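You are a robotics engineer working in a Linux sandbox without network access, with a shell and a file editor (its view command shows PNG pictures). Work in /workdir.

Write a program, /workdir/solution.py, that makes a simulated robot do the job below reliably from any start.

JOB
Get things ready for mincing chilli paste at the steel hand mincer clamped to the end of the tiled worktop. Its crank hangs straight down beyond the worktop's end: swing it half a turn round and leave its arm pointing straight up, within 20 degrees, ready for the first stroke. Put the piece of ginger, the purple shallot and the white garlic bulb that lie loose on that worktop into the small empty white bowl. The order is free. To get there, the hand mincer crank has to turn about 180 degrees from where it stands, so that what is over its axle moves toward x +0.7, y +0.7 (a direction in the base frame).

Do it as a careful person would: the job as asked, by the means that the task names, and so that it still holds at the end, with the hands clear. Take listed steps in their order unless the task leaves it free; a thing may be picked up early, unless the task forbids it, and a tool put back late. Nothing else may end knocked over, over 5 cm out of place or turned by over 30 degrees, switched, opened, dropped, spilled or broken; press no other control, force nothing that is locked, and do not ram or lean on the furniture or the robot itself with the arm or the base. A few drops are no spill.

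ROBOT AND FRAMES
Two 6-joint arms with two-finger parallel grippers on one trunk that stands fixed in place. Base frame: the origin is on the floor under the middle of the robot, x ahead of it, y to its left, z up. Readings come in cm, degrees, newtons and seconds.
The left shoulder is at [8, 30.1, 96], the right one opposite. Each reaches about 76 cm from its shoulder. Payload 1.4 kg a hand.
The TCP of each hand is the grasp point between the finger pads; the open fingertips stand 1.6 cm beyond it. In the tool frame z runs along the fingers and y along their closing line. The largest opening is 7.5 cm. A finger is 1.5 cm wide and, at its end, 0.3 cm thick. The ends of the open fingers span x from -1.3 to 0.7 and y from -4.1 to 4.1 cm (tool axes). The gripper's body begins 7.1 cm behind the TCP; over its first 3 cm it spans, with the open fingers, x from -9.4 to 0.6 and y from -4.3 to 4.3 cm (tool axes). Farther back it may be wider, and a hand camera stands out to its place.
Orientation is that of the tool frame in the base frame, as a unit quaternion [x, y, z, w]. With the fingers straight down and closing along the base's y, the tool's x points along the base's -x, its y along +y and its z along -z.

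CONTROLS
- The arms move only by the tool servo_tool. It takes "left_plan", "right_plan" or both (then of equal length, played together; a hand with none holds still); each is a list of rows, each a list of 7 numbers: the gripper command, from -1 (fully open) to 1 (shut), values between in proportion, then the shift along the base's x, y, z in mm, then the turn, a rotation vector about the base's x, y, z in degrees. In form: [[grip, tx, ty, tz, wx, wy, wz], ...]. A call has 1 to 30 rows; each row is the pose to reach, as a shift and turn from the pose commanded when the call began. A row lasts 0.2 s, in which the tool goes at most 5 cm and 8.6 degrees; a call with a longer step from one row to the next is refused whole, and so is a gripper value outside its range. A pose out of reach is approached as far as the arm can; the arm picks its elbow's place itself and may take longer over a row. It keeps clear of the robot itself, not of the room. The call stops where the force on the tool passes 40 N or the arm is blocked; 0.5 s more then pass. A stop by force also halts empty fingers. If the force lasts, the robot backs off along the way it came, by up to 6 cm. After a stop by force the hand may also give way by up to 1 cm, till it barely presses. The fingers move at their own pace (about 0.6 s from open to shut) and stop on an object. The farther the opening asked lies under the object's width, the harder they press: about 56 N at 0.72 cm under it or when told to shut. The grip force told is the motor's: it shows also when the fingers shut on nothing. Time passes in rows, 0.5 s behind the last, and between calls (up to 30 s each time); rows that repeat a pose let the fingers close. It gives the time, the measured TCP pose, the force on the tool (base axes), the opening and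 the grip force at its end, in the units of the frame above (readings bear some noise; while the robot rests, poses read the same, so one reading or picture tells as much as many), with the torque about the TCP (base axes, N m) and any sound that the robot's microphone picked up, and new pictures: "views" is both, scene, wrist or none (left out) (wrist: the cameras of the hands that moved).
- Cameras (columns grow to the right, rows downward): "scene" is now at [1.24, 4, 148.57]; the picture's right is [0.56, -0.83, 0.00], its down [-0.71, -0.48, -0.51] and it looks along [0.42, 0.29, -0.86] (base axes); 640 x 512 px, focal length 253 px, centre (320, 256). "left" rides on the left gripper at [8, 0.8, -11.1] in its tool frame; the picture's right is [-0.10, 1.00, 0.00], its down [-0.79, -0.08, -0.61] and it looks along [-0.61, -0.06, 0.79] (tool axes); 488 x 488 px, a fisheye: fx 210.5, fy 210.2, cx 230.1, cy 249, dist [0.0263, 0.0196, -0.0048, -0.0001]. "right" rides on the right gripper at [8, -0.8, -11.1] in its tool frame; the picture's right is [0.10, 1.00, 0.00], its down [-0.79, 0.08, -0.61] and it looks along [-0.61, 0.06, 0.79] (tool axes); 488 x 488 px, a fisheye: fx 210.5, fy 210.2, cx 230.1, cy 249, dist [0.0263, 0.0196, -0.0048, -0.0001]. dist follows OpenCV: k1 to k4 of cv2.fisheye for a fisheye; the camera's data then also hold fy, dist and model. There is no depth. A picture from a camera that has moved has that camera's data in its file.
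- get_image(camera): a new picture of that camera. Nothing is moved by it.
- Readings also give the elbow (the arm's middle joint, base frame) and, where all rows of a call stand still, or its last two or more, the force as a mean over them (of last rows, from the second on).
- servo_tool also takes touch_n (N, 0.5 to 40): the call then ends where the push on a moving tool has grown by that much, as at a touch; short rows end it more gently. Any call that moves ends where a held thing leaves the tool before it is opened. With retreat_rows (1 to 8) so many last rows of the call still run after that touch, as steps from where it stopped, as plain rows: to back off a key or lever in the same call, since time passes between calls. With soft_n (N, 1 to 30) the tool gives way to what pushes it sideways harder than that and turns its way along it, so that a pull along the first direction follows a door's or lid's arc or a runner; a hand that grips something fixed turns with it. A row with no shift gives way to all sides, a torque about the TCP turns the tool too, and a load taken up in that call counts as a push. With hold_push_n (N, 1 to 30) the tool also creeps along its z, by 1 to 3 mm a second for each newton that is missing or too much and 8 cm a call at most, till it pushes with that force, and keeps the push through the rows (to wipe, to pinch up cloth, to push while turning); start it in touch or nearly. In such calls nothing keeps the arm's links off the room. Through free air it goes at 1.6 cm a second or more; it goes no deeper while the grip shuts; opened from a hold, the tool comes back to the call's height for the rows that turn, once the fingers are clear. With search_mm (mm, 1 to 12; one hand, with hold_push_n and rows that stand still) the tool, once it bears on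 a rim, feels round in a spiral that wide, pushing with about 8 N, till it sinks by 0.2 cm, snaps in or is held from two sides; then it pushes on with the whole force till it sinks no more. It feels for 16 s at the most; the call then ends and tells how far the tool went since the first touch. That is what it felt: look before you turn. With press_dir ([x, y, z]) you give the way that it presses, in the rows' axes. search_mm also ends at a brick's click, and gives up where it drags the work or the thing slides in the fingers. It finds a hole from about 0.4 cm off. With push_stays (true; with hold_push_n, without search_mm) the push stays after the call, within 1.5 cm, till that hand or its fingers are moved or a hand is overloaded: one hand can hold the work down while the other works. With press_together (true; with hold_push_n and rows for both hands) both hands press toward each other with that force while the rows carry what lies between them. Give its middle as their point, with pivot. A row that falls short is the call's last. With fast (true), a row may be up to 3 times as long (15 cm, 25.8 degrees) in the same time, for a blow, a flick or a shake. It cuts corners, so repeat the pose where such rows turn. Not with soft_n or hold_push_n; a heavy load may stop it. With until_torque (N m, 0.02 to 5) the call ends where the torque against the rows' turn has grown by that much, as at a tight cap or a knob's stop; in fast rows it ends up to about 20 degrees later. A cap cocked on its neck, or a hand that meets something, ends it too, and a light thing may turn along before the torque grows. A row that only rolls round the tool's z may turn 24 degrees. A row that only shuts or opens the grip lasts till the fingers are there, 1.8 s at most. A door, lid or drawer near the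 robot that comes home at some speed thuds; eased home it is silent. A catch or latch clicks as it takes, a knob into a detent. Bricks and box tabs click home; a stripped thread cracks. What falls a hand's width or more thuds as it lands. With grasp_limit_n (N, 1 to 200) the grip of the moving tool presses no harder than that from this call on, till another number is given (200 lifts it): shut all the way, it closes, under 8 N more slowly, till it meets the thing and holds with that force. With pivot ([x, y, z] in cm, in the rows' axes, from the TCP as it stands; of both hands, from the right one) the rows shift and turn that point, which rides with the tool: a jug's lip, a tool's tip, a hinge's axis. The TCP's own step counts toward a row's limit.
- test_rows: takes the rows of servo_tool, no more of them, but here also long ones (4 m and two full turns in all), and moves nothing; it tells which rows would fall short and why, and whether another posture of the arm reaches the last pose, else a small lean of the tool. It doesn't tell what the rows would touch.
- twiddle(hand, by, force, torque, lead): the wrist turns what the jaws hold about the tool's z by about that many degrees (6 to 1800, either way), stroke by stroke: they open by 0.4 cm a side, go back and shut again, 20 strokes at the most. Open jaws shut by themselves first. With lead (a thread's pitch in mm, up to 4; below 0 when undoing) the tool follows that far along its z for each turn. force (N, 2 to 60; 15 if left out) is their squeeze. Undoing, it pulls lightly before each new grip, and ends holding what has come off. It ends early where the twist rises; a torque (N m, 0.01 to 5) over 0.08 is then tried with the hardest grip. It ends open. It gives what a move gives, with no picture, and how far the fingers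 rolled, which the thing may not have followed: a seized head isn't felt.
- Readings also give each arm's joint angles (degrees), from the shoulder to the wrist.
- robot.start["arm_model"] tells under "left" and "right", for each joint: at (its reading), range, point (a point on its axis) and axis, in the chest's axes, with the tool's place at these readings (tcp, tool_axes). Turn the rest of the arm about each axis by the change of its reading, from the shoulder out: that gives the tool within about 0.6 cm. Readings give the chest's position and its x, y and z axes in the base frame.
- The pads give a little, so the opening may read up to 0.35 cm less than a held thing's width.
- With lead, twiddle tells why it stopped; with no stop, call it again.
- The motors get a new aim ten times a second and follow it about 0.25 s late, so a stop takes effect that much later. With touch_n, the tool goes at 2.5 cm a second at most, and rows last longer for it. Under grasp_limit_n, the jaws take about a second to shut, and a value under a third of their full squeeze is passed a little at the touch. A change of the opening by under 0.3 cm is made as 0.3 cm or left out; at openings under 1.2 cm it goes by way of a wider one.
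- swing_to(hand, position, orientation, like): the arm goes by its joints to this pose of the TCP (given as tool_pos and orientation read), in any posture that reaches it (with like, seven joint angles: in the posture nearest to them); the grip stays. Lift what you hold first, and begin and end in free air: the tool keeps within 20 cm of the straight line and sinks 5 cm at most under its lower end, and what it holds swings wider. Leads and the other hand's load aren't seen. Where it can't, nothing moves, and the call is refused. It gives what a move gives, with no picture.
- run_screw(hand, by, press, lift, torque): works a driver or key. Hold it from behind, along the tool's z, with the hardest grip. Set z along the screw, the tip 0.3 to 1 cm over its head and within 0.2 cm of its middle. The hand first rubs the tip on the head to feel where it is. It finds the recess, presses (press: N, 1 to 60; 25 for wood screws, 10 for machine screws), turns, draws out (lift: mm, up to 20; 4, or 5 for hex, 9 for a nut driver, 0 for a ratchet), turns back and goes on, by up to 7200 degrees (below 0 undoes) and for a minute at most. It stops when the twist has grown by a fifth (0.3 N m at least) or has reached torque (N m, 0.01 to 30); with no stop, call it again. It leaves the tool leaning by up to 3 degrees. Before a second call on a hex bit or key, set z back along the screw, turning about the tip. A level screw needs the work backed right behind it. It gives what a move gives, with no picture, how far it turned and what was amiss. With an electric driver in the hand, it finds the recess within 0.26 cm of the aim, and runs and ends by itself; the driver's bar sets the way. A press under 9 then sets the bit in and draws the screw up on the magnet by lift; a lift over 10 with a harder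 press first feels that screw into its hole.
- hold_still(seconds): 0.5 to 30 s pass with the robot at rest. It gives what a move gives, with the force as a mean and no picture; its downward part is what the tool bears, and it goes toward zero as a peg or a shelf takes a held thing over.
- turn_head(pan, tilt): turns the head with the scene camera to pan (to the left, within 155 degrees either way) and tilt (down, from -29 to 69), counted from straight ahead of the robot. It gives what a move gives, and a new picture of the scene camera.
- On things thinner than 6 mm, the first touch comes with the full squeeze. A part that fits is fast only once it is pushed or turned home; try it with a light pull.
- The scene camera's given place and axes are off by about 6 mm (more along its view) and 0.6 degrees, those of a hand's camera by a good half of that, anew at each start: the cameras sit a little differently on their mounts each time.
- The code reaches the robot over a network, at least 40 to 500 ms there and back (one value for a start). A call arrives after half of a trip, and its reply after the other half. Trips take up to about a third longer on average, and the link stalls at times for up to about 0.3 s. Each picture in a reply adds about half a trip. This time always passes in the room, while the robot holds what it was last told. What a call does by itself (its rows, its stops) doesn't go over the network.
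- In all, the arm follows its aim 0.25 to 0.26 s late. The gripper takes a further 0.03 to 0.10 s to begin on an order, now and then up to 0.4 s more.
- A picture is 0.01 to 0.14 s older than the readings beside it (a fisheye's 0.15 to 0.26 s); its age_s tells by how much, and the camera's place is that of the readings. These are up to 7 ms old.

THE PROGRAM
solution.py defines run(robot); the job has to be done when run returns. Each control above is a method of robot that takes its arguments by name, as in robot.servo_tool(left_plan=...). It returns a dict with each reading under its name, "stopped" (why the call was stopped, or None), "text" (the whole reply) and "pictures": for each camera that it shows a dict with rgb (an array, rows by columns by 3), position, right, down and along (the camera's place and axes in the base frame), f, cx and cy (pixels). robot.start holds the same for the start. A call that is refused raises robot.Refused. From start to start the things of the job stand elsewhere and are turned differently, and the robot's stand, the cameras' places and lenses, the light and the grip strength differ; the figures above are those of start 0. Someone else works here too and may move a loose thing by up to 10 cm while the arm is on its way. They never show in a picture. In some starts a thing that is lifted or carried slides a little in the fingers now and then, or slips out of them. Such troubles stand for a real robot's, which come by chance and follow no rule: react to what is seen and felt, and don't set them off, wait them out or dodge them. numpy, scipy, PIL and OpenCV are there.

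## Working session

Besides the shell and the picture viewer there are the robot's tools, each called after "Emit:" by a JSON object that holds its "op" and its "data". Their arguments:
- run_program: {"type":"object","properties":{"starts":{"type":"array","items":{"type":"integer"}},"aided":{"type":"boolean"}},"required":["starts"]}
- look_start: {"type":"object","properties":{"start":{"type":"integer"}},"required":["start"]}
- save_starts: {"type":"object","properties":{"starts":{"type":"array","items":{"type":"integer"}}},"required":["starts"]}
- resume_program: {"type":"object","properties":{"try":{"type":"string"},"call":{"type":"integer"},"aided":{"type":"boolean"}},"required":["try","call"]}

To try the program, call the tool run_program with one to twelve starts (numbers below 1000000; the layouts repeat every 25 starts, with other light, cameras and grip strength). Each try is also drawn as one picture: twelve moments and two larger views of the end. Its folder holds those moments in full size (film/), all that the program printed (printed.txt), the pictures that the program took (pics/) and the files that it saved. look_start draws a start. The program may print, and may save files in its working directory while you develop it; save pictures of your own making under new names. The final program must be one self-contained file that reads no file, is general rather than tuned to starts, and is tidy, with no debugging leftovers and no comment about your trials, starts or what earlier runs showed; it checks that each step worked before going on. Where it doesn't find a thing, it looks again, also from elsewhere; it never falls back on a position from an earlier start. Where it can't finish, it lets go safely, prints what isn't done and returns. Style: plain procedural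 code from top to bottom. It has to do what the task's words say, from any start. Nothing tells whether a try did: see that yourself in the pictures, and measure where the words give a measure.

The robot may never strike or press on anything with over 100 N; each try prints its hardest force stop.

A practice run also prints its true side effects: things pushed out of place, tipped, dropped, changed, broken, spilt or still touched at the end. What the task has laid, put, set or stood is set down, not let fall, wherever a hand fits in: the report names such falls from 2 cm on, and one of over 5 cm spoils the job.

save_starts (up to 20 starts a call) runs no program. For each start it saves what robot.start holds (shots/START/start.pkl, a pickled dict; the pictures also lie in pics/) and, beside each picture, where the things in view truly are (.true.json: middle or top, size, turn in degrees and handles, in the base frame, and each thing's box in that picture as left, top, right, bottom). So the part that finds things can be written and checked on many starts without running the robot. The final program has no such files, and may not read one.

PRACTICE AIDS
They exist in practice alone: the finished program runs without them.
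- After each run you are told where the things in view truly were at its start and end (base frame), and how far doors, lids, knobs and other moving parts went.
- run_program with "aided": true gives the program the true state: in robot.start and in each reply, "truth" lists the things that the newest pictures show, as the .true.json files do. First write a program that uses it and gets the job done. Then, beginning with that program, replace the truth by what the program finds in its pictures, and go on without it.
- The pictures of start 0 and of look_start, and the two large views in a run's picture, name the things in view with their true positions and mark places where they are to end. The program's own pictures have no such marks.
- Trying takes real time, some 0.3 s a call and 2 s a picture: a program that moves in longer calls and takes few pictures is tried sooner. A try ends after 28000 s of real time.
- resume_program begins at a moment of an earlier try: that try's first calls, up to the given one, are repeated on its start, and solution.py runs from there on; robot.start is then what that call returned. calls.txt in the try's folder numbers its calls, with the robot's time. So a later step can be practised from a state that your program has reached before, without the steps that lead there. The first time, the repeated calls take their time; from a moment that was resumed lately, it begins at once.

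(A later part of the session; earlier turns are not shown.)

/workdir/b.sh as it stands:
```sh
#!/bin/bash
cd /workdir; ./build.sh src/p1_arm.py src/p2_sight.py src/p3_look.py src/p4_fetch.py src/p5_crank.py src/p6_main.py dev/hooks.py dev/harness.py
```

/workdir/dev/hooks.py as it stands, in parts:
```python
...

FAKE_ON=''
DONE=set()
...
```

Emit:
{"op": "run_program", "data": {"starts": [41000,52201,63402,74603,85804,97005,18206,29407,30608,41809,53010,64211]}}

```text
start 41000: the program ran to its end; ended at 228 s after 157 calls; force stops 0; side effects: none; picture: runs/046_start41000/film.png
truly, at the start (base frame, cm): hand mincer crank middle [58.4, 53.3, 79.6], turned to 0.0 degrees (shut 0.0, open 360.0); ginger middle [40.6, 16.4, 75.2], turned -30.0 degrees; sauce bowl middle [57.4, 4.9, 76.7], turned -162.0 degrees; shallot middle [41.3, 3.8, 75.4], turned 162.0 degrees; garlic middle [46.1, -2.3, 75.8], turned -40.0 degrees; chilli middle [53.2, 28.5, 74.5], turned 165.0 degrees; chilli middle [53.6, 33.8, 74.4], turned 6.0 degrees; chilli middle [58.5, 38.0, 74.5], turned -109.0 degrees; chilli middle [63.1, 27.2, 75.2], turned -150.0 degrees
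truly, at the end (base frame, cm): hand mincer crank middle [58.3, 53.2, 97.3], turned to 178.7 degrees (shut 0.0, open 360.0); ginger middle [58.6, 5.2, 76.7], turned 93.0 degrees; sauce bowl middle [57.4, 5.0, 76.7], turned -162.0 degrees; shallot middle [55.5, 7.2, 76.7], turned 154.0 degrees; garlic middle [55.1, 3.8, 77.4], turned -16.0 degrees; chilli middle [53.6, 33.8, 74.4], turned 6.0 degrees; chilli middle [53.2, 28.5, 74.5], turned 165.0 degrees; chilli middle [58.5, 38.0, 74.5], turned -109.0 degrees; chilli middle [63.1, 27.2, 75.2], turned -150.0 degrees; chilli middle [65.6, 26.3, 75.3], turned 40.0 degrees; plastic dish middle [65.8, 24.7, 75.0], turned -135.0 degrees; chilli middle [66.4, 23.7, 75.3], turned -131.0 degrees
truly, parts that move: hand mincer crank turns from 0 (shut) to 360 (open) degrees: 0 at the start, 0 to 178.7 on the way, 178.7 at the end

start 52201: the program ran to its end; ended at 301 s after 151 calls; force stops 0; side effects: none; picture: runs/046_start52201/film.png
truly, at the start (base frame, cm): hand mincer crank middle [61.9, 49.8, 79.6], turned to 0.0 degrees (shut 0.0, open 360.0); ginger middle [49.4, 15.3, 75.2], turned 72.0 degrees; sauce bowl middle [60.9, 0.6, 76.7], turned 31.0 degrees; shallot middle [52.4, 7.7, 75.4], turned -179.0 degrees; garlic middle [45.2, 3.7, 75.8], turned 37.0 degrees; chilli middle [56.8, 24.9, 74.5], turned 165.0 degrees; chilli middle [57.1, 30.3, 74.4], turned 6.0 degrees; chilli middle [62.0, 34.5, 74.5], turned -109.0 degrees
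truly, at the end (base frame, cm): hand mincer crank middle [61.7, 49.6, 97.3], turned to 178.1 degrees (shut 0.0, open 360.0); ginger middle [62.2, 0.1, 76.9], turned -93.0 degrees; sauce bowl middle [60.9, 0.6, 76.7], turned 31.0 degrees; shallot middle [59.4, -2.1, 77.1], turned 22.0 degrees; garlic middle [58.3, 1.2, 77.3], turned -95.0 degrees; chilli middle [57.1, 30.3, 74.4], turned 6.0 degrees; chilli middle [56.8, 24.9, 74.5], turned 165.0 degrees; chilli middle [62.0, 34.5, 74.5], turned -109.0 degrees
truly, parts that move: hand mincer crank turns from 0 (shut) to 360 (open) degrees: 0 at the start, 0 to 178.1 on the way, 178.1 at the end

start 63402: the program ran to its end; ended at 270 s after 157 calls; force stops 0; side effects: none; picture: runs/046_start63402/film.png
truly, at the start (base frame, cm): hand mincer crank middle [58.4, 53.3, 79.6], turned to 0.0 degrees (shut 0.0, open 360.0); ginger middle [47.0, 16.1, 75.2], turned -159.0 degrees; sauce bowl middle [59.9, -4.5, 76.7], turned 65.0 degrees; shallot middle [40.3, 9.9, 75.4], turned 96.0 degrees; garlic middle [46.2, 1.1, 75.8], turned -27.0 degrees; chilli middle [53.2, 28.5, 74.5], turned 165.0 degrees; chilli middle [53.6, 33.8, 74.4], turned 6.0 degrees; chilli middle [58.5, 38.0, 74.5], turned -109.0 degrees; chilli middle [63.1, 27.2, 75.2], turned -150.0 degrees; chilli middle [65.6, 26.3, 75.3], turned 40.0 degrees; plastic dish middle [65.8, 24.7, 75.0], turned -135.0 degrees; chilli middle [66.4, 23.7, 75.3], turned -131.0 degrees; chilli middle [68.9, 22.5, 75.2], turned 62.0 degrees
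truly, at the end (base frame, cm): hand mincer crank middle [58.3, 53.2, 97.3], turned to 179.0 degrees (shut 0.0, open 360.0); ginger middle [60.0, -5.9, 76.7], turned -135.0 degrees; sauce bowl middle [59.7, -4.9, 76.7], turned 56.0 degrees; shallot middle [56.6, -5.5, 77.5], turned 96.0 degrees; garlic middle [58.4, -2.5, 77.4], turned -164.0 degrees; chilli middle [53.6, 33.8, 74.4], turned 6.0 degrees; chilli middle [53.2, 28.5, 74.5], turned 165.0 degrees; chilli middle [58.5, 38.0, 74.5], turned -109.0 degrees; chilli middle [63.1, 27.2, 75.2], turned -150.0 degrees; chilli middle [65.6, 26.3, 75.3], turned 40.0 degrees; plastic dish middle [65.8, 24.7, 75.0], turned -135.0 degrees
truly, parts that move: hand mincer crank turns from 0 (shut) to 360 (open) degrees: 0 at the start, 0 to 179 on the way, 179 at the end

start 74603: the program ran to its end; ended at 287 s after 164 calls; force stops 0; side effects: none; picture: runs/046_start74603/film.png
truly, at the start (base frame, cm): hand mincer crank middle [58.4, 53.3, 79.6], turned to 0.0 degrees (shut 0.0, open 360.0); ginger middle [42.4, 12.6, 75.2], turned 55.0 degrees; sauce bowl middle [62.8, 2.8, 76.7], turned 128.0 degrees; shallot middle [37.1, 5.7, 75.4], turned 77.0 degrees; garlic middle [45.0, 3.2, 75.8], turned 81.0 degrees; chilli middle [53.2, 28.5, 74.5], turned 165.0 degrees; chilli middle [53.6, 33.8, 74.4], turned 6.0 degrees; chilli middle [58.5, 38.0, 74.5], turned -109.0 degrees; chilli middle [63.1, 27.2, 75.2], turned -150.0 degrees
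truly, at the end (base frame, cm): hand mincer crank middle [58.3, 53.2, 97.3], turned to 179.2 degrees (shut 0.0, open 360.0); ginger middle [63.5, 1.4, 76.7], turned -144.0 degrees; sauce bowl middle [62.7, 2.8, 76.7], turned 128.0 degrees; shallot middle [64.8, 5.3, 77.2], turned 89.0 degrees; garlic middle [61.2, 5.1, 77.3], turned 59.0 degrees; chilli middle [53.6, 33.8, 74.4], turned 6.0 degrees; chilli middle [53.2, 28.5, 74.5], turned 165.0 degrees; chilli middle [58.5, 38.0, 74.5], turned -109.0 degrees; chilli middle [63.1, 27.2, 75.2], turned -150.0 degrees; chilli middle [65.6, 26.3, 75.3], turned 40.0 degrees; plastic dish middle [65.8, 24.7, 75.0], turned -135.0 degrees; chilli middle [66.4, 23.7, 75.3], turned -131.0 degrees
truly, parts that move: hand mincer crank turns from 0 (shut) to 360 (open) degrees: 0 at the start, 0 to 179.2 on the way, 179.2 at the end

start 85804: the program ran to its end; ended at 247 s after 154 calls; force stops 0; side effects: none; picture: runs/046_start85804/film.png
truly, at the start (base frame, cm): hand mincer crank middle [61.9, 49.8, 79.6], turned to 0.0 degrees (shut 0.0, open 360.0); ginger middle [47.2, 14.8, 75.2], turned -111.0 degrees; sauce bowl middle [57.3, -4.3, 76.7], turned 102.0 degrees; shallot middle [50.8, 9.3, 75.4], turned 115.0 degrees; garlic middle [42.3, 3.3, 75.8], turned 114.0 degrees; chilli middle [56.8, 24.9, 74.5], turned 165.0 degrees; chilli middle [57.1, 30.3, 74.4], turned 6.0 degrees; chilli middle [62.0, 34.5, 74.5], turned -109.0 degrees; chilli middle [66.7, 23.7, 75.2], turned -150.0 degrees; chilli middle [69.1, 22.8, 75.3], turned 40.0 degrees; plastic dish middle [69.3, 21.2, 75.0], turned -135.0 degrees; chilli middle [69.9, 20.2, 75.3], turned -131.0 degrees
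truly, at the end (base frame, cm): hand mincer crank middle [61.8, 49.7, 97.3], turned to 178.8 degrees (shut 0.0, open 360.0); ginger middle [58.3, -5.2, 76.7], turned -124.0 degrees; sauce bowl middle [57.3, -4.3, 76.7], turned 102.0 degrees; shallot middle [54.3, -5.5, 77.0], turned 86.0 degrees; garlic middle [56.0, -2.1, 77.4], turned -68.0 degrees; chilli middle [57.1, 30.3, 74.4], turned 6.0 degrees; chilli middle [56.8, 24.9, 74.5], turned 165.0 degrees; chilli middle [62.0, 34.5, 74.5], turned -109.0 degrees; chilli middle [66.7, 23.7, 75.2], turned -150.0 degrees
truly, parts that move: hand mincer crank turns from 0 (shut) to 360 (open) degrees: 0 at the start, 0 to 178.8 on the way, 178.8 at the end

start 97005: the program ran to its end; ended at 256 s after 154 calls; force stops 0; side effects: none; picture: runs/046_start97005/film.png
truly, at the start (base frame, cm): hand mincer crank middle [58.4, 53.3, 79.6], turned to 0.0 degrees (shut 0.0, open 360.0); ginger middle [45.0, 20.6, 75.2], turned -80.0 degrees; sauce bowl middle [51.3, 8.3, 76.7], turned -121.0 degrees; shallot middle [38.5, 4.9, 75.4], turned 128.0 degrees; garlic middle [54.0, -3.8, 75.8], turned 137.0 degrees; chilli middle [53.2, 28.5, 74.5], turned 165.0 degrees; chilli middle [53.6, 33.8, 74.4], turned 6.0 degrees; chilli middle [58.5, 38.0, 74.5], turned -109.0 degrees
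truly, at the end (base frame, cm): hand mincer crank middle [58.4, 53.3, 97.3], turned to 180.1 degrees (shut 0.0, open 360.0); ginger middle [49.9, 7.6, 76.8], turned -75.0 degrees; sauce bowl middle [51.3, 8.3, 76.7], turned -121.0 degrees; shallot middle [53.1, 6.3, 76.9], turned -134.0 degrees; garlic middle [53.0, 9.8, 77.3], turned -105.0 degrees; chilli middle [53.6, 33.8, 74.4], turned 6.0 degrees; chilli middle [53.2, 28.5, 74.5], turned 165.0 degrees; chilli middle [58.5, 38.0, 74.5], turned -109.0 degrees; chilli middle [63.1, 27.2, 75.2], turned -150.0 degrees; chilli middle [65.6, 26.3, 75.3], turned 40.0 degrees; plastic dish middle [65.8, 24.7, 75.0], turned -135.0 degrees; chilli middle [66.4, 23.7, 75.3], turned -131.0 degrees
truly, parts that move: hand mincer crank turns from 0 (shut) to 360 (open) degrees: 0 at the start, 0 to 180.1 on the way, 180.1 at the end

start 18206: the program ran to its end; ended at 232 s after 155 calls; force stops 0; side effects: none; picture: runs/046_start18206/film.png
truly, at the start (base frame, cm): hand mincer crank middle [61.9, 49.8, 79.6], turned to 0.0 degrees (shut 0.0, open 360.0); ginger middle [49.0, 12.7, 75.2], turned 157.0 degrees; sauce bowl middle [64.6, -1.8, 76.7], turned -163.0 degrees; shallot middle [53.9, 6.5, 75.4], turned -77.0 degrees; garlic middle [45.7, 2.8, 75.8], turned -11.0 degrees; chilli middle [56.8, 24.9, 74.5], turned 165.0 degrees; chilli middle [57.1, 30.3, 74.4], turned 6.0 degrees; chilli middle [62.0, 34.5, 74.5], turned -109.0 degrees
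truly, at the end (base frame, cm): hand mincer crank middle [61.7, 49.6, 97.3], turned to 178.1 degrees (shut 0.0, open 360.0); ginger middle [65.6, -1.6, 76.7], turned 96.0 degrees; sauce bowl middle [64.6, -1.8, 76.7], turned -163.0 degrees; shallot middle [62.6, 0.9, 76.9], turned -16.0 degrees; garlic middle [62.1, -2.5, 77.4], turned -79.0 degrees; chilli middle [57.1, 30.3, 74.4], turned 6.0 degrees; chilli middle [56.8, 24.9, 74.5], turned 165.0 degrees; chilli middle [62.0, 34.5, 74.5], turned -109.0 degrees
truly, parts that move: hand mincer crank turns from 0 (shut) to 360 (open) degrees: 0 at the start, 0 to 178.1 on the way, 178.1 at the end

start 29407: the program ran to its end; ended at 228 s after 151 calls; force stops 0; side effects: none; picture: runs/046_start29407/film.png
truly, at the start (base frame, cm): hand mincer crank middle [61.9, 49.8, 79.6], turned to 0.0 degrees (shut 0.0, open 360.0); ginger middle [51.8, 17.5, 75.2], turned 103.0 degrees; sauce bowl middle [57.7, -9.6, 76.7], turned 39.0 degrees; shallot middle [47.2, -2.4, 75.4], turned 54.0 degrees; garlic middle [49.9, 5.7, 75.8], turned 87.0 degrees; chilli middle [56.8, 24.9, 74.5], turned 165.0 degrees; chilli middle [57.1, 30.3, 74.4], turned 6.0 degrees; chilli middle [62.0, 34.5, 74.5], turned -109.0 degrees; chilli middle [66.7, 23.7, 75.2], turned -150.0 degrees
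truly, at the end (base frame, cm): hand mincer crank middle [61.8, 49.6, 97.3], turned to 178.3 degrees (shut 0.0, open 360.0); ginger middle [59.4, -9.2, 76.7], turned 99.0 degrees; sauce bowl middle [57.7, -9.6, 76.7], turned 42.0 degrees; shallot middle [57.2, -12.8, 76.9], turned 31.0 degrees; garlic middle [55.6, -9.9, 77.2], turned 82.0 degrees; chilli middle [57.1, 30.3, 74.4], turned 6.0 degrees; chilli middle [56.8, 24.9, 74.5], turned 165.0 degrees; chilli middle [62.0, 34.5, 74.5], turned -109.0 degrees
truly, parts that move: hand mincer crank turns from 0 (shut) to 360 (open) degrees: 0 at the start, 0 to 178.3 on the way, 178.3 at the end

start 30608: the program ran to its end; ended at 226 s after 151 calls; force stops 0; side effects: none; picture: runs/046_start30608/film.png
truly, at the start (base frame, cm): hand mincer crank middle [61.9, 49.8, 79.6], turned to 0.0 degrees (shut 0.0, open 360.0); ginger middle [43.2, 12.0, 75.2], turned -127.0 degrees; sauce bowl middle [60.9, 3.6, 76.7], turned 50.0 degrees; shallot middle [48.6, 9.2, 75.4], turned -71.0 degrees; garlic middle [48.6, -1.1, 75.8], turned 167.0 degrees; chilli middle [57.1, 30.3, 74.4], turned 6.0 degrees; chilli middle [56.8, 24.9, 74.5], turned 165.0 degrees; chilli middle [62.0, 34.5, 74.5], turned -109.0 degrees
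truly, at the end (base frame, cm): hand mincer crank middle [61.8, 49.7, 97.3], turned to 179.2 degrees (shut 0.0, open 360.0); ginger middle [61.4, 2.9, 76.9], turned -134.0 degrees; sauce bowl middle [60.8, 3.8, 76.7], turned 47.0 degrees; shallot middle [57.7, 3.5, 77.0], turned -128.0 degrees; garlic middle [59.5, 6.2, 77.3], turned -172.0 degrees; chilli middle [57.1, 30.3, 74.4], turned 6.0 degrees; chilli middle [56.8, 24.9, 74.5], turned 165.0 degrees; chilli middle [62.0, 34.5, 74.5], turned -109.0 degrees
truly, parts that move: hand mincer crank turns from 0 (shut) to 360 (open) degrees: 0 at the start, 0 to 179.2 on the way, 179.2 at the end

start 41809: the program ran to its end; ended at 221 s after 153 calls; force stops 0; side effects: none; picture: runs/046_start41809/film.png
truly, at the start (base frame, cm): hand mincer crank middle [61.9, 49.8, 79.6], turned to 0.0 degrees (shut 0.0, open 360.0); ginger middle [49.0, 15.5, 75.2], turned 174.0 degrees; sauce bowl middle [61.0, -0.8, 76.7], turned 80.0 degrees; shallot middle [39.3, 7.6, 75.4], turned 99.0 degrees; garlic middle [44.9, 0.5, 75.8], turned 108.0 degrees; chilli middle [56.8, 24.9, 74.5], turned 165.0 degrees; chilli middle [57.1, 30.3, 74.4], turned 6.0 degrees; chilli middle [62.0, 34.5, 74.5], turned -109.0 degrees
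truly, at the end (base frame, cm): hand mincer crank middle [62.0, 49.9, 97.3], turned to 180.7 degrees (shut 0.0, open 360.0); ginger middle [61.6, -1.6, 76.7], turned -126.0 degrees; sauce bowl middle [60.9, -0.8, 76.7], turned 80.0 degrees; shallot middle [58.0, -1.6, 77.0], turned -10.0 degrees; garlic middle [59.6, 1.5, 77.3], turned -137.0 degrees; chilli middle [57.1, 30.3, 74.4], turned 6.0 degrees; chilli middle [56.8, 24.9, 74.5], turned 165.0 degrees; chilli middle [62.0, 34.5, 74.5], turned -109.0 degrees
truly, parts that move: hand mincer crank turns from 0 (shut) to 360 (open) degrees: 0 at the start, 0 to 180.7 on the way, 180.7 at the end

start 53010: the program ran to its end; ended at 253 s after 155 calls; force stops 0; side effects: none; picture: runs/046_start53010/film.png
truly, at the start (base frame, cm): hand mincer crank middle [65.5, 53.3, 79.6], turned to 0.0 degrees (shut 0.0, open 360.0); ginger middle [58.2, 13.5, 75.2], turned 138.0 degrees; sauce bowl middle [67.0, -1.2, 76.7], turned 110.0 degrees; shallot middle [49.3, 12.4, 75.4], turned 89.0 degrees; garlic middle [43.2, 6.7, 75.8], turned -143.0 degrees; chilli middle [60.7, 33.8, 74.4], turned 6.0 degrees; chilli middle [60.3, 28.5, 74.5], turned 165.0 degrees; chilli middle [65.6, 38.0, 74.5], turned -109.0 degrees
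truly, at the end (base frame, cm): hand mincer crank middle [65.3, 53.1, 97.3], turned to 178.3 degrees (shut 0.0, open 360.0); ginger middle [67.8, -2.7, 76.7], turned -154.0 degrees; sauce bowl middle [67.0, -1.2, 76.7], turned 110.0 degrees; shallot middle [64.3, 0.4, 76.8], turned 61.0 degrees; garlic middle [67.9, 1.1, 77.4], turned 171.0 degrees; chilli middle [60.7, 33.8, 74.4], turned 6.0 degrees; chilli middle [60.3, 28.5, 74.5], turned 165.0 degrees; chilli middle [65.6, 38.0, 74.5], turned -109.0 degrees
truly, parts that move: hand mincer crank turns from 0 (shut) to 360 (open) degrees: 0 at the start, 0 to 178.3 on the way, 178.3 at the end

start 64211: the program ran to its end; ended at 230 s after 150 calls; force stops 0; side effects: none; picture: runs/046_start64211/film.png
truly, at the start (base frame, cm): hand mincer crank middle [65.5, 53.3, 79.6], turned to 0.0 degrees (shut 0.0, open 360.0); ginger middle [54.1, 21.1, 75.2], turned -153.0 degrees; sauce bowl middle [65.0, 2.6, 76.7], turned -155.0 degrees; shallot middle [47.9, 13.7, 75.4], turned -14.0 degrees; garlic middle [46.2, 5.9, 75.8], turned 85.0 degrees; chilli middle [60.7, 33.8, 74.4], turned 6.0 degrees; chilli middle [60.3, 28.5, 74.5], turned 165.0 degrees; chilli middle [65.6, 38.0, 74.5], turned -109.0 degrees
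truly, at the end (base frame, cm): hand mincer crank middle [65.4, 53.3, 97.3], turned to 179.5 degrees (shut 0.0, open 360.0); ginger middle [66.7, 2.5, 76.9], turned 108.0 degrees; sauce bowl middle [64.9, 2.3, 76.7], turned -153.0 degrees; shallot middle [63.0, 4.3, 76.7], turned -162.0 degrees; garlic middle [63.8, 0.0, 77.4], turned 8.0 degrees; chilli middle [60.7, 33.8, 74.4], turned 6.0 degrees; chilli middle [60.3, 28.5, 74.5], turned 165.0 degrees; chilli middle [65.6, 38.0, 74.5], turned -109.0 degrees
truly, parts that move: hand mincer crank turns from 0 (shut) to 360 (open) degrees: 0 at the start, 0 to 179.5 on the way, 179.5 at the end
```

```bash
cd /workdir; cat runs/04[456]_*/printed.txt | head -5; for d in runs/04[56]_*; do echo -n "${d#runs/} $(grep -c swing_to $d/calls.txt)/$(grep -c turn_head $d/calls.txt); "; done; echo; cmp solution.py dev/final_c.py && echo same; sed -i "s/^FAKE_ON=''/FAKE_ON='msg'/; s/PROBE=1/PROBE=0/" dev/hooks.py; ./b.sh
```

```text
045_start13615 0/4; 045_start24816 0/4; 045_start36017 0/4; 045_start47218 0/4; 045_start58419 0/4; 045_start69620 0/4; 045_start70012 4/4; 045_start70821 0/4; 045_start81213 0/4; 045_start82022 0/4; 045_start92414 0/4; 045_start93224 0/4; 046_start18206 0/4; 046_start29407 0/4; 046_start30608 0/4; 046_start41000 0/4; 046_start41809 0/4; 046_start52201 0/4; 046_start53010 0/4; 046_start63402 0/4; 046_start64211 0/4; 046_start74603 1/4; 046_start85804 0/4; 046_start97005 0/4; 
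same
1525 solution.py
```

Emit:
{"op": "run_program", "data": {"starts": [2020,2021,2022,2023,2024,2035,2039,2042], "aided": true}}

```text
start 2020: the program ran to its end; ended at 490 s after 266 calls; force stops 0; side effects: none; picture: runs/047_start2020/film.png
truly, at the start (base frame, cm): hand mincer crank middle [61.9, 49.8, 79.6], turned to 0.0 degrees (shut 0.0, open 360.0); ginger middle [48.2, 13.4, 75.2], turned 156.0 degrees; sauce bowl middle [58.7, 5.0, 76.7], turned -135.0 degrees; shallot middle [39.7, 3.8, 75.4], turned -134.0 degrees; garlic middle [54.6, -4.9, 75.8], turned -53.0 degrees; chilli middle [56.8, 24.9, 74.5], turned 165.0 degrees; chilli middle [57.1, 30.3, 74.4], turned 6.0 degrees; chilli middle [62.0, 34.5, 74.5], turned -109.0 degrees; chilli middle [66.7, 23.7, 75.2], turned -150.0 degrees
truly, at the end (base frame, cm): hand mincer crank middle [62.8, 50.6, 97.2], turned to 547.7 degrees (shut 0.0, open 360.0); ginger middle [57.0, 5.2, 76.7], turned 90.0 degrees; sauce bowl middle [58.4, 5.2, 76.7], turned -137.0 degrees; shallot middle [59.9, 3.0, 76.7], turned 81.0 degrees; garlic middle [60.6, 6.4, 77.3], turned 102.0 degrees; chilli middle [57.1, 30.3, 74.4], turned 6.0 degrees; chilli middle [56.8, 24.9, 74.5], turned 165.0 degrees; chilli middle [62.0, 34.5, 74.5], turned -109.0 degrees
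truly, parts that move: hand mincer crank turns from 0 (shut) to 360 (open) degrees: 0 at the start, 0 to 547.7 on the way, 547.7 at the end
STOP-FAKE move ginger [-6.3  4.5  0. ]
STOP-FAKE slip ginger 0.18 from bowl 11.4
FETCH FAILED ginger
STOP-FAKE move garlic [-2.6 -2.4  0. ]
STOP-FAKE move bowl [-4.4 -4.5  0. ]
STOP-FAKE move shallot [3.3 9.3 0. ]
STOP-FAKE slip shallot 0.02 from bowl 19.8
FETCH FAILED shallot
STOP-REACH 135 ["left hand out of reach, approached as far as the arm can: row 1 (row 1: the arm can't take that pose from this posture; short by 0.0 cm and 4.0 degrees)"]

start 2021: the program ran to its end; ended at 532 s after 343 calls; force stops 0; side effects: none; picture: runs/047_start2021/film.png
truly, at the start (base frame, cm): hand mincer crank middle [58.4, 53.3, 79.6], turned to 0.0 degrees (shut 0.0, open 360.0); ginger middle [43.8, 15.6, 75.2], turned -143.0 degrees; sauce bowl middle [58.9, 2.6, 76.7], turned 30.0 degrees; shallot middle [51.8, 14.1, 75.4], turned 124.0 degrees; garlic middle [48.4, 7.3, 75.8], turned 136.0 degrees; chilli middle [53.2, 28.5, 74.5], turned 165.0 degrees; chilli middle [53.6, 33.8, 74.4], turned 6.0 degrees; chilli middle [58.5, 38.0, 74.5], turned -109.0 degrees; chilli middle [63.1, 27.2, 75.2], turned -150.0 degrees; chilli middle [65.6, 26.3, 75.3], turned 40.0 degrees; plastic dish middle [65.8, 24.7, 75.0], turned -135.0 degrees; chilli middle [66.4, 23.7, 75.3], turned -131.0 degrees
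truly, at the end (base frame, cm): hand mincer crank middle [57.7, 52.6, 97.2], turned to 173.2 degrees (shut 0.0, open 360.0); ginger middle [60.2, 4.4, 79.0], turned 32.0 degrees; sauce bowl middle [59.9, 3.0, 76.7], turned 15.0 degrees; garlic middle [62.0, 1.7, 77.3], turned 118.0 degrees; chilli middle [53.6, 33.8, 74.4], turned 6.0 degrees; chilli middle [53.2, 28.5, 74.5], turned 165.0 degrees; chilli middle [58.5, 38.0, 74.5], turned -109.0 degrees; chilli middle [63.1, 27.2, 75.2], turned -150.0 degrees; chilli middle [65.6, 26.3, 75.3], turned 40.0 degrees; plastic dish middle [65.8, 24.7, 75.0], turned -135.0 degrees; chilli middle [66.4, 23.7, 75.3], turned -131.0 degrees
truly, parts that move: hand mincer crank turns from 0 (shut) to 360 (open) degrees: 0 at the start, -32.5 to 173.2 on the way, 173.2 at the end
STOP-FAKE move ginger [-6.9  4.7  0. ]
STOP-FAKE slip ginger 0.56 from bowl 8.6
FETCH FAILED ginger
STOP-FAKE move garlic [-1.6  3.1  0. ]
STOP-FAKE slip garlic 0.12 from bowl 11.4
FETCH FAILED garlic
STOP-FAKE move shallot [-4.2 -0.2  0. ]
STOP-FAKE slip shallot 0.67 from bowl 4.4
STOP-REACH 100 ['left hand out of reach, approached as far as the arm can: row 3 (row 3: joint 4 at its end (1 is at the shoulder); short by 0.7 cm and 0.0 degrees)']
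FETCH FAILED shallot
FETCH FAILED ginger
FETCH FAILED ginger
STOP shove ginger right 12.2 at [-5.58  2.32 -4.25] [0. 1. 0.] way [2.33 8.69 0.  ]

start 2022: the program ran to its end; ended at 501 s after 305 calls; force stops 0; side effects: none; picture: runs/047_start2022/film.png
truly, at the start (base frame, cm): hand mincer crank middle [61.9, 49.8, 79.6], turned to 0.0 degrees (shut 0.0, open 360.0); ginger middle [50.8, 14.6, 75.2], turned 73.0 degrees; sauce bowl middle [63.1, -1.1, 76.7], turned -22.0 degrees; shallot middle [50.6, -4.5, 75.4], turned -7.0 degrees; garlic middle [42.8, 6.3, 75.8], turned 177.0 degrees; chilli middle [56.8, 24.9, 74.5], turned 165.0 degrees; chilli middle [57.1, 30.3, 74.4], turned 6.0 degrees; chilli middle [62.0, 34.5, 74.5], turned -109.0 degrees; chilli middle [66.7, 23.7, 75.2], turned -150.0 degrees
truly, at the end (base frame, cm): hand mincer crank middle [61.4, 49.2, 97.3], turned to 175.0 degrees (shut 0.0, open 360.0); ginger middle [61.6, -0.4, 76.7], turned -114.0 degrees; sauce bowl middle [63.1, -1.1, 76.7], turned -22.0 degrees; shallot middle [65.0, -3.7, 76.9], turned -152.0 degrees; garlic middle [65.5, -0.2, 77.2], turned -137.0 degrees; chilli middle [57.1, 30.3, 74.4], turned 6.0 degrees; chilli middle [56.8, 24.9, 74.5], turned 165.0 degrees; chilli middle [62.0, 34.5, 74.5], turned -109.0 degrees
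truly, parts that move: hand mincer crank turns from 0 (shut) to 360 (open) degrees: 0 at the start, -37.7 to 175 on the way, 175 at the end
STOP-FAKE move ginger [-6.2  3.7  0. ]
STOP-FAKE slip ginger 0.49 from bowl 10.6
FETCH FAILED ginger
STOP-FAKE move garlic [1.5 4.9 0. ]
STOP-FAKE move bowl [-2.5 -3.5  0. ]
STOP-FAKE move shallot [-0.5 -3.7  0. ]
STOP-FAKE slip shallot 0.68 from bowl 4.4
FETCH FAILED shallot
STOP-REACH 140 ["left hand out of reach, approached as far as the arm can: row 1 (row 1: the arm can't take that pose from this posture; short by 0.0 cm and 4.0 degrees)"]

start 2023: the program ran to its end; ended at 428 s after 232 calls; force stops 0; side effects: none; picture: runs/047_start2023/film.png
truly, at the start (base frame, cm): hand mincer crank middle [61.9, 49.8, 79.6], turned to 0.0 degrees (shut 0.0, open 360.0); ginger middle [48.0, 16.6, 75.2], turned 38.0 degrees; sauce bowl middle [66.5, -5.5, 76.7], turned -43.0 degrees; shallot middle [55.2, 6.8, 75.4], turned 52.0 degrees; garlic middle [42.1, 6.4, 75.8], turned -17.0 degrees; chilli middle [56.8, 24.9, 74.5], turned 165.0 degrees; chilli middle [57.1, 30.3, 74.4], turned 6.0 degrees; chilli middle [62.0, 34.5, 74.5], turned -109.0 degrees
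truly, at the end (base frame, cm): hand mincer crank middle [60.9, 48.8, 97.2], turned to 170.9 degrees (shut 0.0, open 360.0); ginger middle [67.7, -5.7, 76.7], turned 83.0 degrees; sauce bowl middle [66.5, -5.5, 76.7], turned -44.0 degrees; shallot middle [63.8, -6.9, 76.8], turned -22.0 degrees; garlic middle [64.6, -3.4, 77.5], turned 44.0 degrees; chilli middle [57.1, 30.3, 74.4], turned 6.0 degrees; chilli middle [56.8, 24.9, 74.5], turned 165.0 degrees; chilli middle [62.0, 34.5, 74.5], turned -109.0 degrees
truly, parts that move: hand mincer crank turns from 0 (shut) to 360 (open) degrees: 0 at the start, -24.8 to 170.9 on the way, 170.9 at the end
STOP-FAKE move ginger [-1.1 -6.1  0. ]
STOP-FAKE slip ginger 0.94 from bowl 1.8
FETCH FAILED ginger
STOP-FAKE move garlic [3.1 0.9 0. ]
STOP-FAKE slip garlic 0.18 from bowl 22.0
FETCH FAILED garlic
STOP-FAKE move shallot [-5.   3.9  0. ]
STOP-FAKE move bowl [-7.1  6.1  0. ]

start 2024: the program ran to its end; ended at 477 s after 307 calls; force stops 0; side effects: none; picture: runs/047_start2024/film.png
truly, at the start (base frame, cm): hand mincer crank middle [61.9, 49.8, 79.6], turned to 0.0 degrees (shut 0.0, open 360.0); ginger middle [52.5, 12.4, 75.2], turned 45.0 degrees; sauce bowl middle [59.3, 0.9, 76.7], turned -136.0 degrees; shallot middle [41.8, 4.0, 75.4], turned -58.0 degrees; garlic middle [47.7, -2.3, 75.8], turned -64.0 degrees; chilli middle [56.8, 24.9, 74.5], turned 165.0 degrees; chilli middle [57.1, 30.3, 74.4], turned 6.0 degrees
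truly, at the end (base frame, cm): hand mincer crank middle [62.7, 50.6, 97.2], turned to 547.2 degrees (shut 0.0, open 360.0); ginger middle [59.0, 0.0, 78.4], turned 34.0 degrees; sauce bowl middle [59.5, 1.0, 76.7], turned -136.0 degrees; shallot middle [57.9, 2.2, 76.9], turned -61.0 degrees; garlic middle [61.7, 2.3, 77.3], turned 40.0 degrees; chilli middle [57.1, 30.3, 74.4], turned 6.0 degrees; chilli middle [56.8, 24.9, 74.5], turned 165.0 degrees; chilli middle [62.0, 34.5, 74.5], turned -109.0 degrees
truly, parts that move: hand mincer crank turns from 0 (shut) to 360 (open) degrees: 0 at the start, 0 to 547.2 on the way, 547.2 at the end
STOP-FAKE move ginger [ 0.5 -4.   0. ]
FETCH FAILED ginger
STOP-FAKE move garlic [ 1.2 -4.3  0. ]
STOP-FAKE move bowl [-5.  -1.6  0. ]
STOP-FAKE move shallot [ 4.8 -1.4  0. ]
STOP-FAKE slip shallot 0.92 from bowl 1.4
FETCH FAILED shallot
STOP-FAKE slip ginger 0.75 from bowl 3.5
FETCH FAILED ginger
FETCH FAILED ginger
FETCH FAILED ginger
STOP shove ginger left 5.1 at [-5.41  5.04 -4.25] [0.7  0.71 0.  ] way [-7.79 -4.5   0.  ]

start 2035: the program ran to its end; ended at 967 s after 457 calls; force stops 28, the hardest at 40 N; side effects: garlic on the floor; picture: runs/047_start2035/film.png
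truly, at the start (base frame, cm): hand mincer crank middle [65.5, 53.3, 79.6], turned to 0.0 degrees (shut 0.0, open 360.0); ginger middle [58.2, 13.5, 75.2], turned 138.0 degrees; sauce bowl middle [67.0, -1.2, 76.7], turned 110.0 degrees; shallot middle [49.3, 12.4, 75.4], turned 89.0 degrees; garlic middle [43.2, 6.7, 75.8], turned -143.0 degrees; chilli middle [60.3, 28.5, 74.5], turned 165.0 degrees; chilli middle [60.7, 33.8, 74.4], turned 6.0 degrees; chilli middle [65.6, 38.0, 74.5], turned -109.0 degrees; chilli middle [70.2, 27.2, 75.2], turned -150.0 degrees
truly, at the end (base frame, cm): hand mincer crank middle [64.9, 52.7, 97.3], turned to 174.6 degrees (shut 0.0, open 360.0); ginger middle [72.4, -9.6, 76.7], turned -114.0 degrees; sauce bowl middle [71.0, -9.2, 76.7], turned 111.0 degrees; shallot middle [68.7, -7.7, 76.6], turned 141.0 degrees; chilli middle [60.7, 33.8, 74.4], turned 6.0 degrees; chilli middle [60.3, 28.5, 74.5], turned 165.0 degrees; chilli middle [65.6, 38.0, 74.5], turned -109.0 degrees
truly, parts that move: hand mincer crank turns from 0 (shut) to 360 (open) degrees: 0 at the start, -36 to 174.6 on the way, 174.6 at the end; dry goods cupboard left door turns from 0 (shut) to 105 (open) degrees: 0 at the start, 0 to 0 on the way, 0 at the end
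he tool passed its limit at 40 N (the readings are from after the stop); the commanded pose is now the measured one
FETCH FAILED shallot
STOPPED 182 servo_tool stopped in row 3 (right hand): the force on the tool passed its limit at 40 N (the readings are from after the stop); the commanded pose is now the measured one
STOPPED 187 servo_tool stopped in row 3 (right hand): the force on the tool passed its limit at 40 N (the readings are from after the stop); the commanded pose is now the measured one
STOP shove shallot right 9.6 at [-6.84  6.74 -4.15] None way [0. 9. 0.]
STOPPED 200 servo_tool stopped in row 3 (right hand): the force on the tool passed its limit at 40 N (the readings are from after the stop); the commanded pose is now the measured one
STOPPED 202 servo_tool stopped in row 2 (right hand): the force on the tool passed its limit at 40 N (the readings are from after the stop); the commanded pose is now the measured one
STOPPED 207 servo_tool stopped in row 4 (right hand): the force on the tool passed its limit at 40 N (the readings are from after the stop); the commanded pose is now the measured one
STOPPED 220 servo_tool stopped in row 2 (right hand): the force on the tool passed its limit at 40 N (the readings are from after the stop); the commanded pose is now the measured one
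STOPPED 224 servo_tool stopped in row 1 (right hand): the force on the tool passed its limit at 40 N (the readings are from after the stop); the commanded pose is now the measured one
STOPPED 226 servo_tool stopped in row 6 (right hand): the force on the tool passed its limit at 40 N (the readings are from after the stop); the commanded pose is now the measured one
FETCH FAILED shallot
STOPPED 228 servo_tool stopped in row 3 (right hand): the force on the tool passed its limit at 40 N (the readings are from after the stop); the commanded pose is now the measured one
STOPPED 233 servo_tool stopped in row 4 (right hand): the force on the tool passed its limit at 40 N (the readings are from after the stop); the commanded pose is now the measured one
STOPPED 246 servo_tool stopped in row 5 (right hand): the force on the tool passed its limit at 40 N (the readings are from after the stop); the commanded pose is now the measured one
FETCH FAILED shallot
STOP shove shallot left 7.9 at [-6.77  6.56 -4.15] None way [-7.79 -4.5   0.  ]
STOPPED 356 servo_tool stopped in row 2 (left hand): the arm was blocked (hand on something outside); the commanded pose is now the measured one

start 2039: the program ran to its end; ended at 467 s after 263 calls; force stops 0; side effects: none; picture: runs/047_start2039/film.png
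truly, at the start (base frame, cm): hand mincer crank middle [69.0, 49.8, 79.6], turned to 0.0 degrees (shut 0.0, open 360.0); ginger middle [49.1, 5.4, 75.2], turned -140.0 degrees; sauce bowl middle [67.7, 0.2, 76.7], turned 123.0 degrees; shallot middle [61.6, 11.8, 75.4], turned 80.0 degrees; garlic middle [58.2, -7.4, 75.8], turned -87.0 degrees; chilli middle [63.8, 24.9, 74.5], turned 165.0 degrees; chilli middle [64.2, 30.3, 74.4], turned 6.0 degrees
truly, at the end (base frame, cm): hand mincer crank middle [69.7, 50.5, 97.2], turned to 546.2 degrees (shut 0.0, open 360.0); ginger middle [68.5, -1.6, 76.7], turned -151.0 degrees; sauce bowl middle [67.7, 0.1, 76.7], turned 123.0 degrees; shallot middle [64.9, 0.0, 76.6], turned 65.0 degrees; garlic middle [68.4, 2.3, 77.2], turned -142.0 degrees; chilli middle [64.2, 30.3, 74.4], turned 6.0 degrees; chilli middle [63.8, 24.9, 74.5], turned 165.0 degrees
truly, parts that move: hand mincer crank turns from 0 (shut) to 360 (open) degrees: 0 at the start, -0.1 to 546.2 on the way, 546.2 at the end; dry goods cupboard left door turns from 0 (shut) to 105 (open) degrees: 0 at the start, 0 to 0 on the way, 0 at the end
STOP-FAKE move ginger [1.3 4.7 0. ]
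FETCH FAILED ginger
STOP-FAKE move garlic [-5.2  8.2  0. ]
STOP-FAKE slip garlic 0.76 from bowl 3.0
FETCH FAILED garlic
STOP-FAKE move shallot [-4.2  7.5  0. ]
FETCH FAILED shallot
STOP-FAKE move bowl [-4.1 -6.6  0. ]
STOP-FAKE move bowl [-4.4 -1.   0. ]

start 2042: the program ran to its end; ended at 452 s after 283 calls; force stops 0; side effects: none; picture: runs/047_start2042/film.png
truly, at the start (base frame, cm): hand mincer crank middle [61.9, 56.9, 79.6], turned to 0.0 degrees (shut 0.0, open 360.0); ginger middle [47.7, 20.0, 75.2], turned -13.0 degrees; sauce bowl middle [66.8, 4.1, 76.7], turned -142.0 degrees; shallot middle [39.8, 11.4, 75.4], turned -138.0 degrees; garlic middle [45.7, 6.6, 75.8], turned -27.0 degrees; chilli middle [57.1, 37.4, 74.4], turned 6.0 degrees; chilli middle [56.8, 32.0, 74.5], turned 165.0 degrees; chilli middle [62.0, 41.5, 74.5], turned -109.0 degrees
truly, at the end (base frame, cm): hand mincer crank middle [62.5, 57.4, 97.3], turned to 545.3 degrees (shut 0.0, open 360.0); ginger middle [67.0, 2.3, 76.7], turned -9.0 degrees; sauce bowl middle [67.3, 4.1, 76.7], turned -143.0 degrees; shallot middle [67.9, 7.0, 76.6], turned 137.0 degrees; garlic middle [70.0, 4.8, 78.1], turned -168.0 degrees; chilli middle [57.1, 37.4, 74.4], turned 6.0 degrees; chilli middle [56.8, 32.0, 74.5], turned 165.0 degrees; chilli middle [62.0, 41.5, 74.5], turned -109.0 degrees; chilli middle [66.7, 30.8, 75.2], turned -150.0 degrees
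truly, parts that move: hand mincer crank turns from 0 (shut) to 360 (open) degrees: 0 at the start, 0 to 545.3 on the way, 545.3 at the end
STOP-FAKE move ginger [-0.2 -4.   0. ]
STOP-FAKE slip ginger 0.53 from bowl 12.1
FETCH FAILED ginger
STOP-FAKE move garlic [-5.6 -3.8  0. ]
FETCH FAILED garlic
STOP-FAKE move shallot [-2.1 -6.7  0. ]
STOP-FAKE slip shallot 0.73 from bowl 7.7
FETCH FAILED shallot
STOP-FAKE slip garlic 0.09 from bowl 20.4
FETCH FAILED garlic
```

```bash
cd /workdir; grep -v "stock\|has seen" runs/047_start2035/dbg.txt | cut -c1-170 | head -48; echo; tail -n 12 runs/047_start2021/dbg.txt | grep -v grip | cut -c1-150;  python3 dev/summ.py 047 2021 2035 | cut -c1-500
```

```text
survey 53.4 ['bowl', 'plate', 'ginger', 'garlic', 'shallot'] {}
  plan ginger left 0.9 6.2 room 2.3 depth 0.89 fall 2.1 [-16.  65.  56.  39.  13.  32.] [-24.  72.  45.  14.   2. -48.]
  plan ginger right 123.4 4.6 room 1.9 depth 0.64 fall 1.9 [36. 87. 14. 80.  0. 86.] [22. 78. 33. 27. -2. 67.]
STOP-FAKE move ginger [-0.8 -3.4  0. ]
    MOVED ginger left 3.3 1.7
  near ginger 2.7 shift [ 0.04 -0.17  0.  ] off [0.2  0.08 3.46] landmark [-0.06  0.13  0.01]
  near ginger 0 shift [ 0.12 -0.25  0.  ] off [-0.1   0.24  0.07] landmark [-0.18  0.34  0.05]
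STOP-FAKE slip ginger 0.87 from bowl 2.2
FETCH FAILED ginger
    MOVED bowl scene 8.1 1.5
survey 104.9 ['bowl', 'plate', 'garlic', 'shallot', 'ginger'] {}
  plan garlic left 0.0 141.9 room 2.3 depth 0.70 fall 4.6 [-28.  55.  74.  51.   0. -52.] [ -26.   76.   51.   -9.    5. -108.]
  plan garlic right 0.0 4.8 room 2.0 depth 0.70 fall 2.2 [  49.   68.   48.   64.    0. -107.] [ 19.  79.  32.  20.   1. -49.]
STOP-FAKE move garlic [-5.8  1.6  0. ]
FETCH FAILED garlic
    MOVED garlic scene 5.4 1.5
survey 128.4 ['bowl', 'plate', 'garlic', 'shallot', 'ginger'] {}
  plan shallot left 0.0 150.7 room 2.3 depth 0.70 fall 5.4 [-18.  62.  61.  57.   0. -54.] [ -26.   76.   50.  -10.    5. -108.]
  plan shallot right 2.2 1.0 room 1.7 depth 0.95 fall 1.6 [ 41.  67.  55.  24. -19. -26.] [18. 78. 36. 17.  0. 10.]
STOP-FAKE move shallot [ 2.4 -3.7  0. ]
    MOVED shallot right 4.6 1.6
  near shallot 3.1 shift [-0.2  -0.05  0.  ] off [0.51 0.12 3.96] landmark [ 0.11  0.02 -0.01]
  near shallot 0 shift [0.04 0.03 0.  ] off [0.03 0.05 0.09] landmark [ 0.05 -0.01 -0.02]
STOP-REACH 78 ['right hand out of reach, approached as far as the arm can: row 8 (row 8: the arm is stretched; short by 0.9 cm and 0.0 degrees)']
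STOP-FAKE slip shallot 0.93 from bowl 2.2
STOPPED 80 servo_tool stopped in row 4 (right hand): the force on the tool passed its limit at 40 N (the readings are from after the stop); the commanded pose is now the 
STOPPED 84 servo_tool stopped in row 3 (right hand): the force on the tool passed its limit at 40 N (the readings are from after the stop); the commanded pose is now the 
FETCH FAILED shallot
survey 191.7 ['bowl', 'plate', 'garlic', 'ginger', 'shallot'] {}
  plan ginger left 3.9 146.6 room 5.3 depth 1.02 fall 5.0 [-24.  63.  61.  27.  13.  22.] [ -27.   83.   36.   -2.    4. -108.]
  plan ginger right 15.6 4.9 room 0.3 depth 1.46 fall 1.7 [  42.   79.   35.   47.   18. -114.] [14. 73. 43. 22. -2. 87.]
  near ginger 2.7 shift [-0.   -0.23  0.  ] off [0.19 0.56 4.  ] landmark [ 0.03 -0.08  0.16]
  near ginger 0 shift [-0.11  0.    0.  ] off [0.15 0.04 0.12] landmark [ 0.11 -0.07  0.18]
  release 4.5 fall 2.2 [ 0.7   0.   -0.34]
    bowl ginger 0.6842489 (0.67, 0.0) [ 1.51 -0.41 -2.75]
  plan garlic left 0.0 257.0 room 10.9 depth 0.70 fall 1.5 [-29.  58.  69.  53.   0. -29.] [-31.  84.  14.  76.   3.  30.]
  plan garlic right 0.1 5.7 room 10.0 depth 0.73 fall 2.0 [38. 69. 49. 61. -8. 98.] [17. 75. 40. 16. -1. 49.]
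  near garlic 3.7 shift [ 0.01 -0.05  0.  ] off [0.26 0.11 4.43] landmark [-0.02 -0.08 -0.16]
  near garlic 0 shift [-0.02  0.05  0.  ] off [ 0.03 -0.11 -0.05] landmark [ 0.01 -0.14 -0.19]
STOP-FAKE slip garlic 0.67 from bowl 10.7
STOP-REACH 131 ["right hand out of reach, approached as far as the arm can: row 1 (row 1: the arm can't take that pose from this posture; short by 0.0 cm and 12.0 degrees
STOPPED 131 servo_tool stopped in row 1 (right hand): the force on the tool passed its limit at 40 N (the readings are from after the stop); the commanded pose is now the
STOPPED 133 servo_tool stopped in row 1 (right hand): the force on the tool passed its limit at 40 N (the readings are from after the stop); the commanded pose is now the
STOPPED 137 servo_tool stopped in row 4 (right hand): the force on the tool passed its limit at 40 N (the readings are from after the stop); the commanded pose is now the
STOPPED 139 servo_tool stopped in row 4 (right hand): the force on the tool passed its limit at 40 N (the readings are from after the stop); the commanded pose is now the
FETCH FAILED garlic
STOPPED 141 servo_tool stopped in row 5 (right hand): the force on the tool passed its limit at 40 N (the readings are from after the stop); the commanded pose is now the
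STOPPED 146 servo_tool stopped in row 3 (right hand): the force on the tool passed its limit at 40 N (the readings are from after the stop); the commanded pose is now the

crank 164.2 seen 8 true 7.7 155(153):4.6/-1.0 162(159):4.5/-1.1 164(161):4.8/-1.2
crank 170.7 seen 8 true 8.0 158(155):4.5/-1.4 165(162):4.4/-1.5 171(167):4.5/-1.5
crank 176.9 seen 173 true 173.2 163(161):4.1/-1.0 172(168):4.0/-1.1 177(173):3.9/-1.1
2021 gi r1.4 z5.1 ga r2.5 z3.4 sh r1.2 z2.7 down [] bowl 1.1 -15 crank [('164.2', '8', '7.7'), ('170.7', '8', '8.0'), ('176.9', '173', '173.2')] fails 5 caught 0 unseen 0 ginger moved [0.2 6.5]@179
2035 gi r1.5 z2.8 ga r97.6 z-72.0 sh r2.7 z2.7 down [] bowl 8.9 1 crank [('0', '1', '0.0'), ('163.7', '9', '7.7'), ('170.7', '9', '8.0'), ('175.6', '174', '174.6')] fails 8 caught 0 unseen 2 sauce bowl moved [ 3.8 -8.1]@43 garlic moved [-53.4 -42.3]@132 garlic moved [-7.4 -1.9]@133 shallot moved [-4.3 -4.3]@263
```

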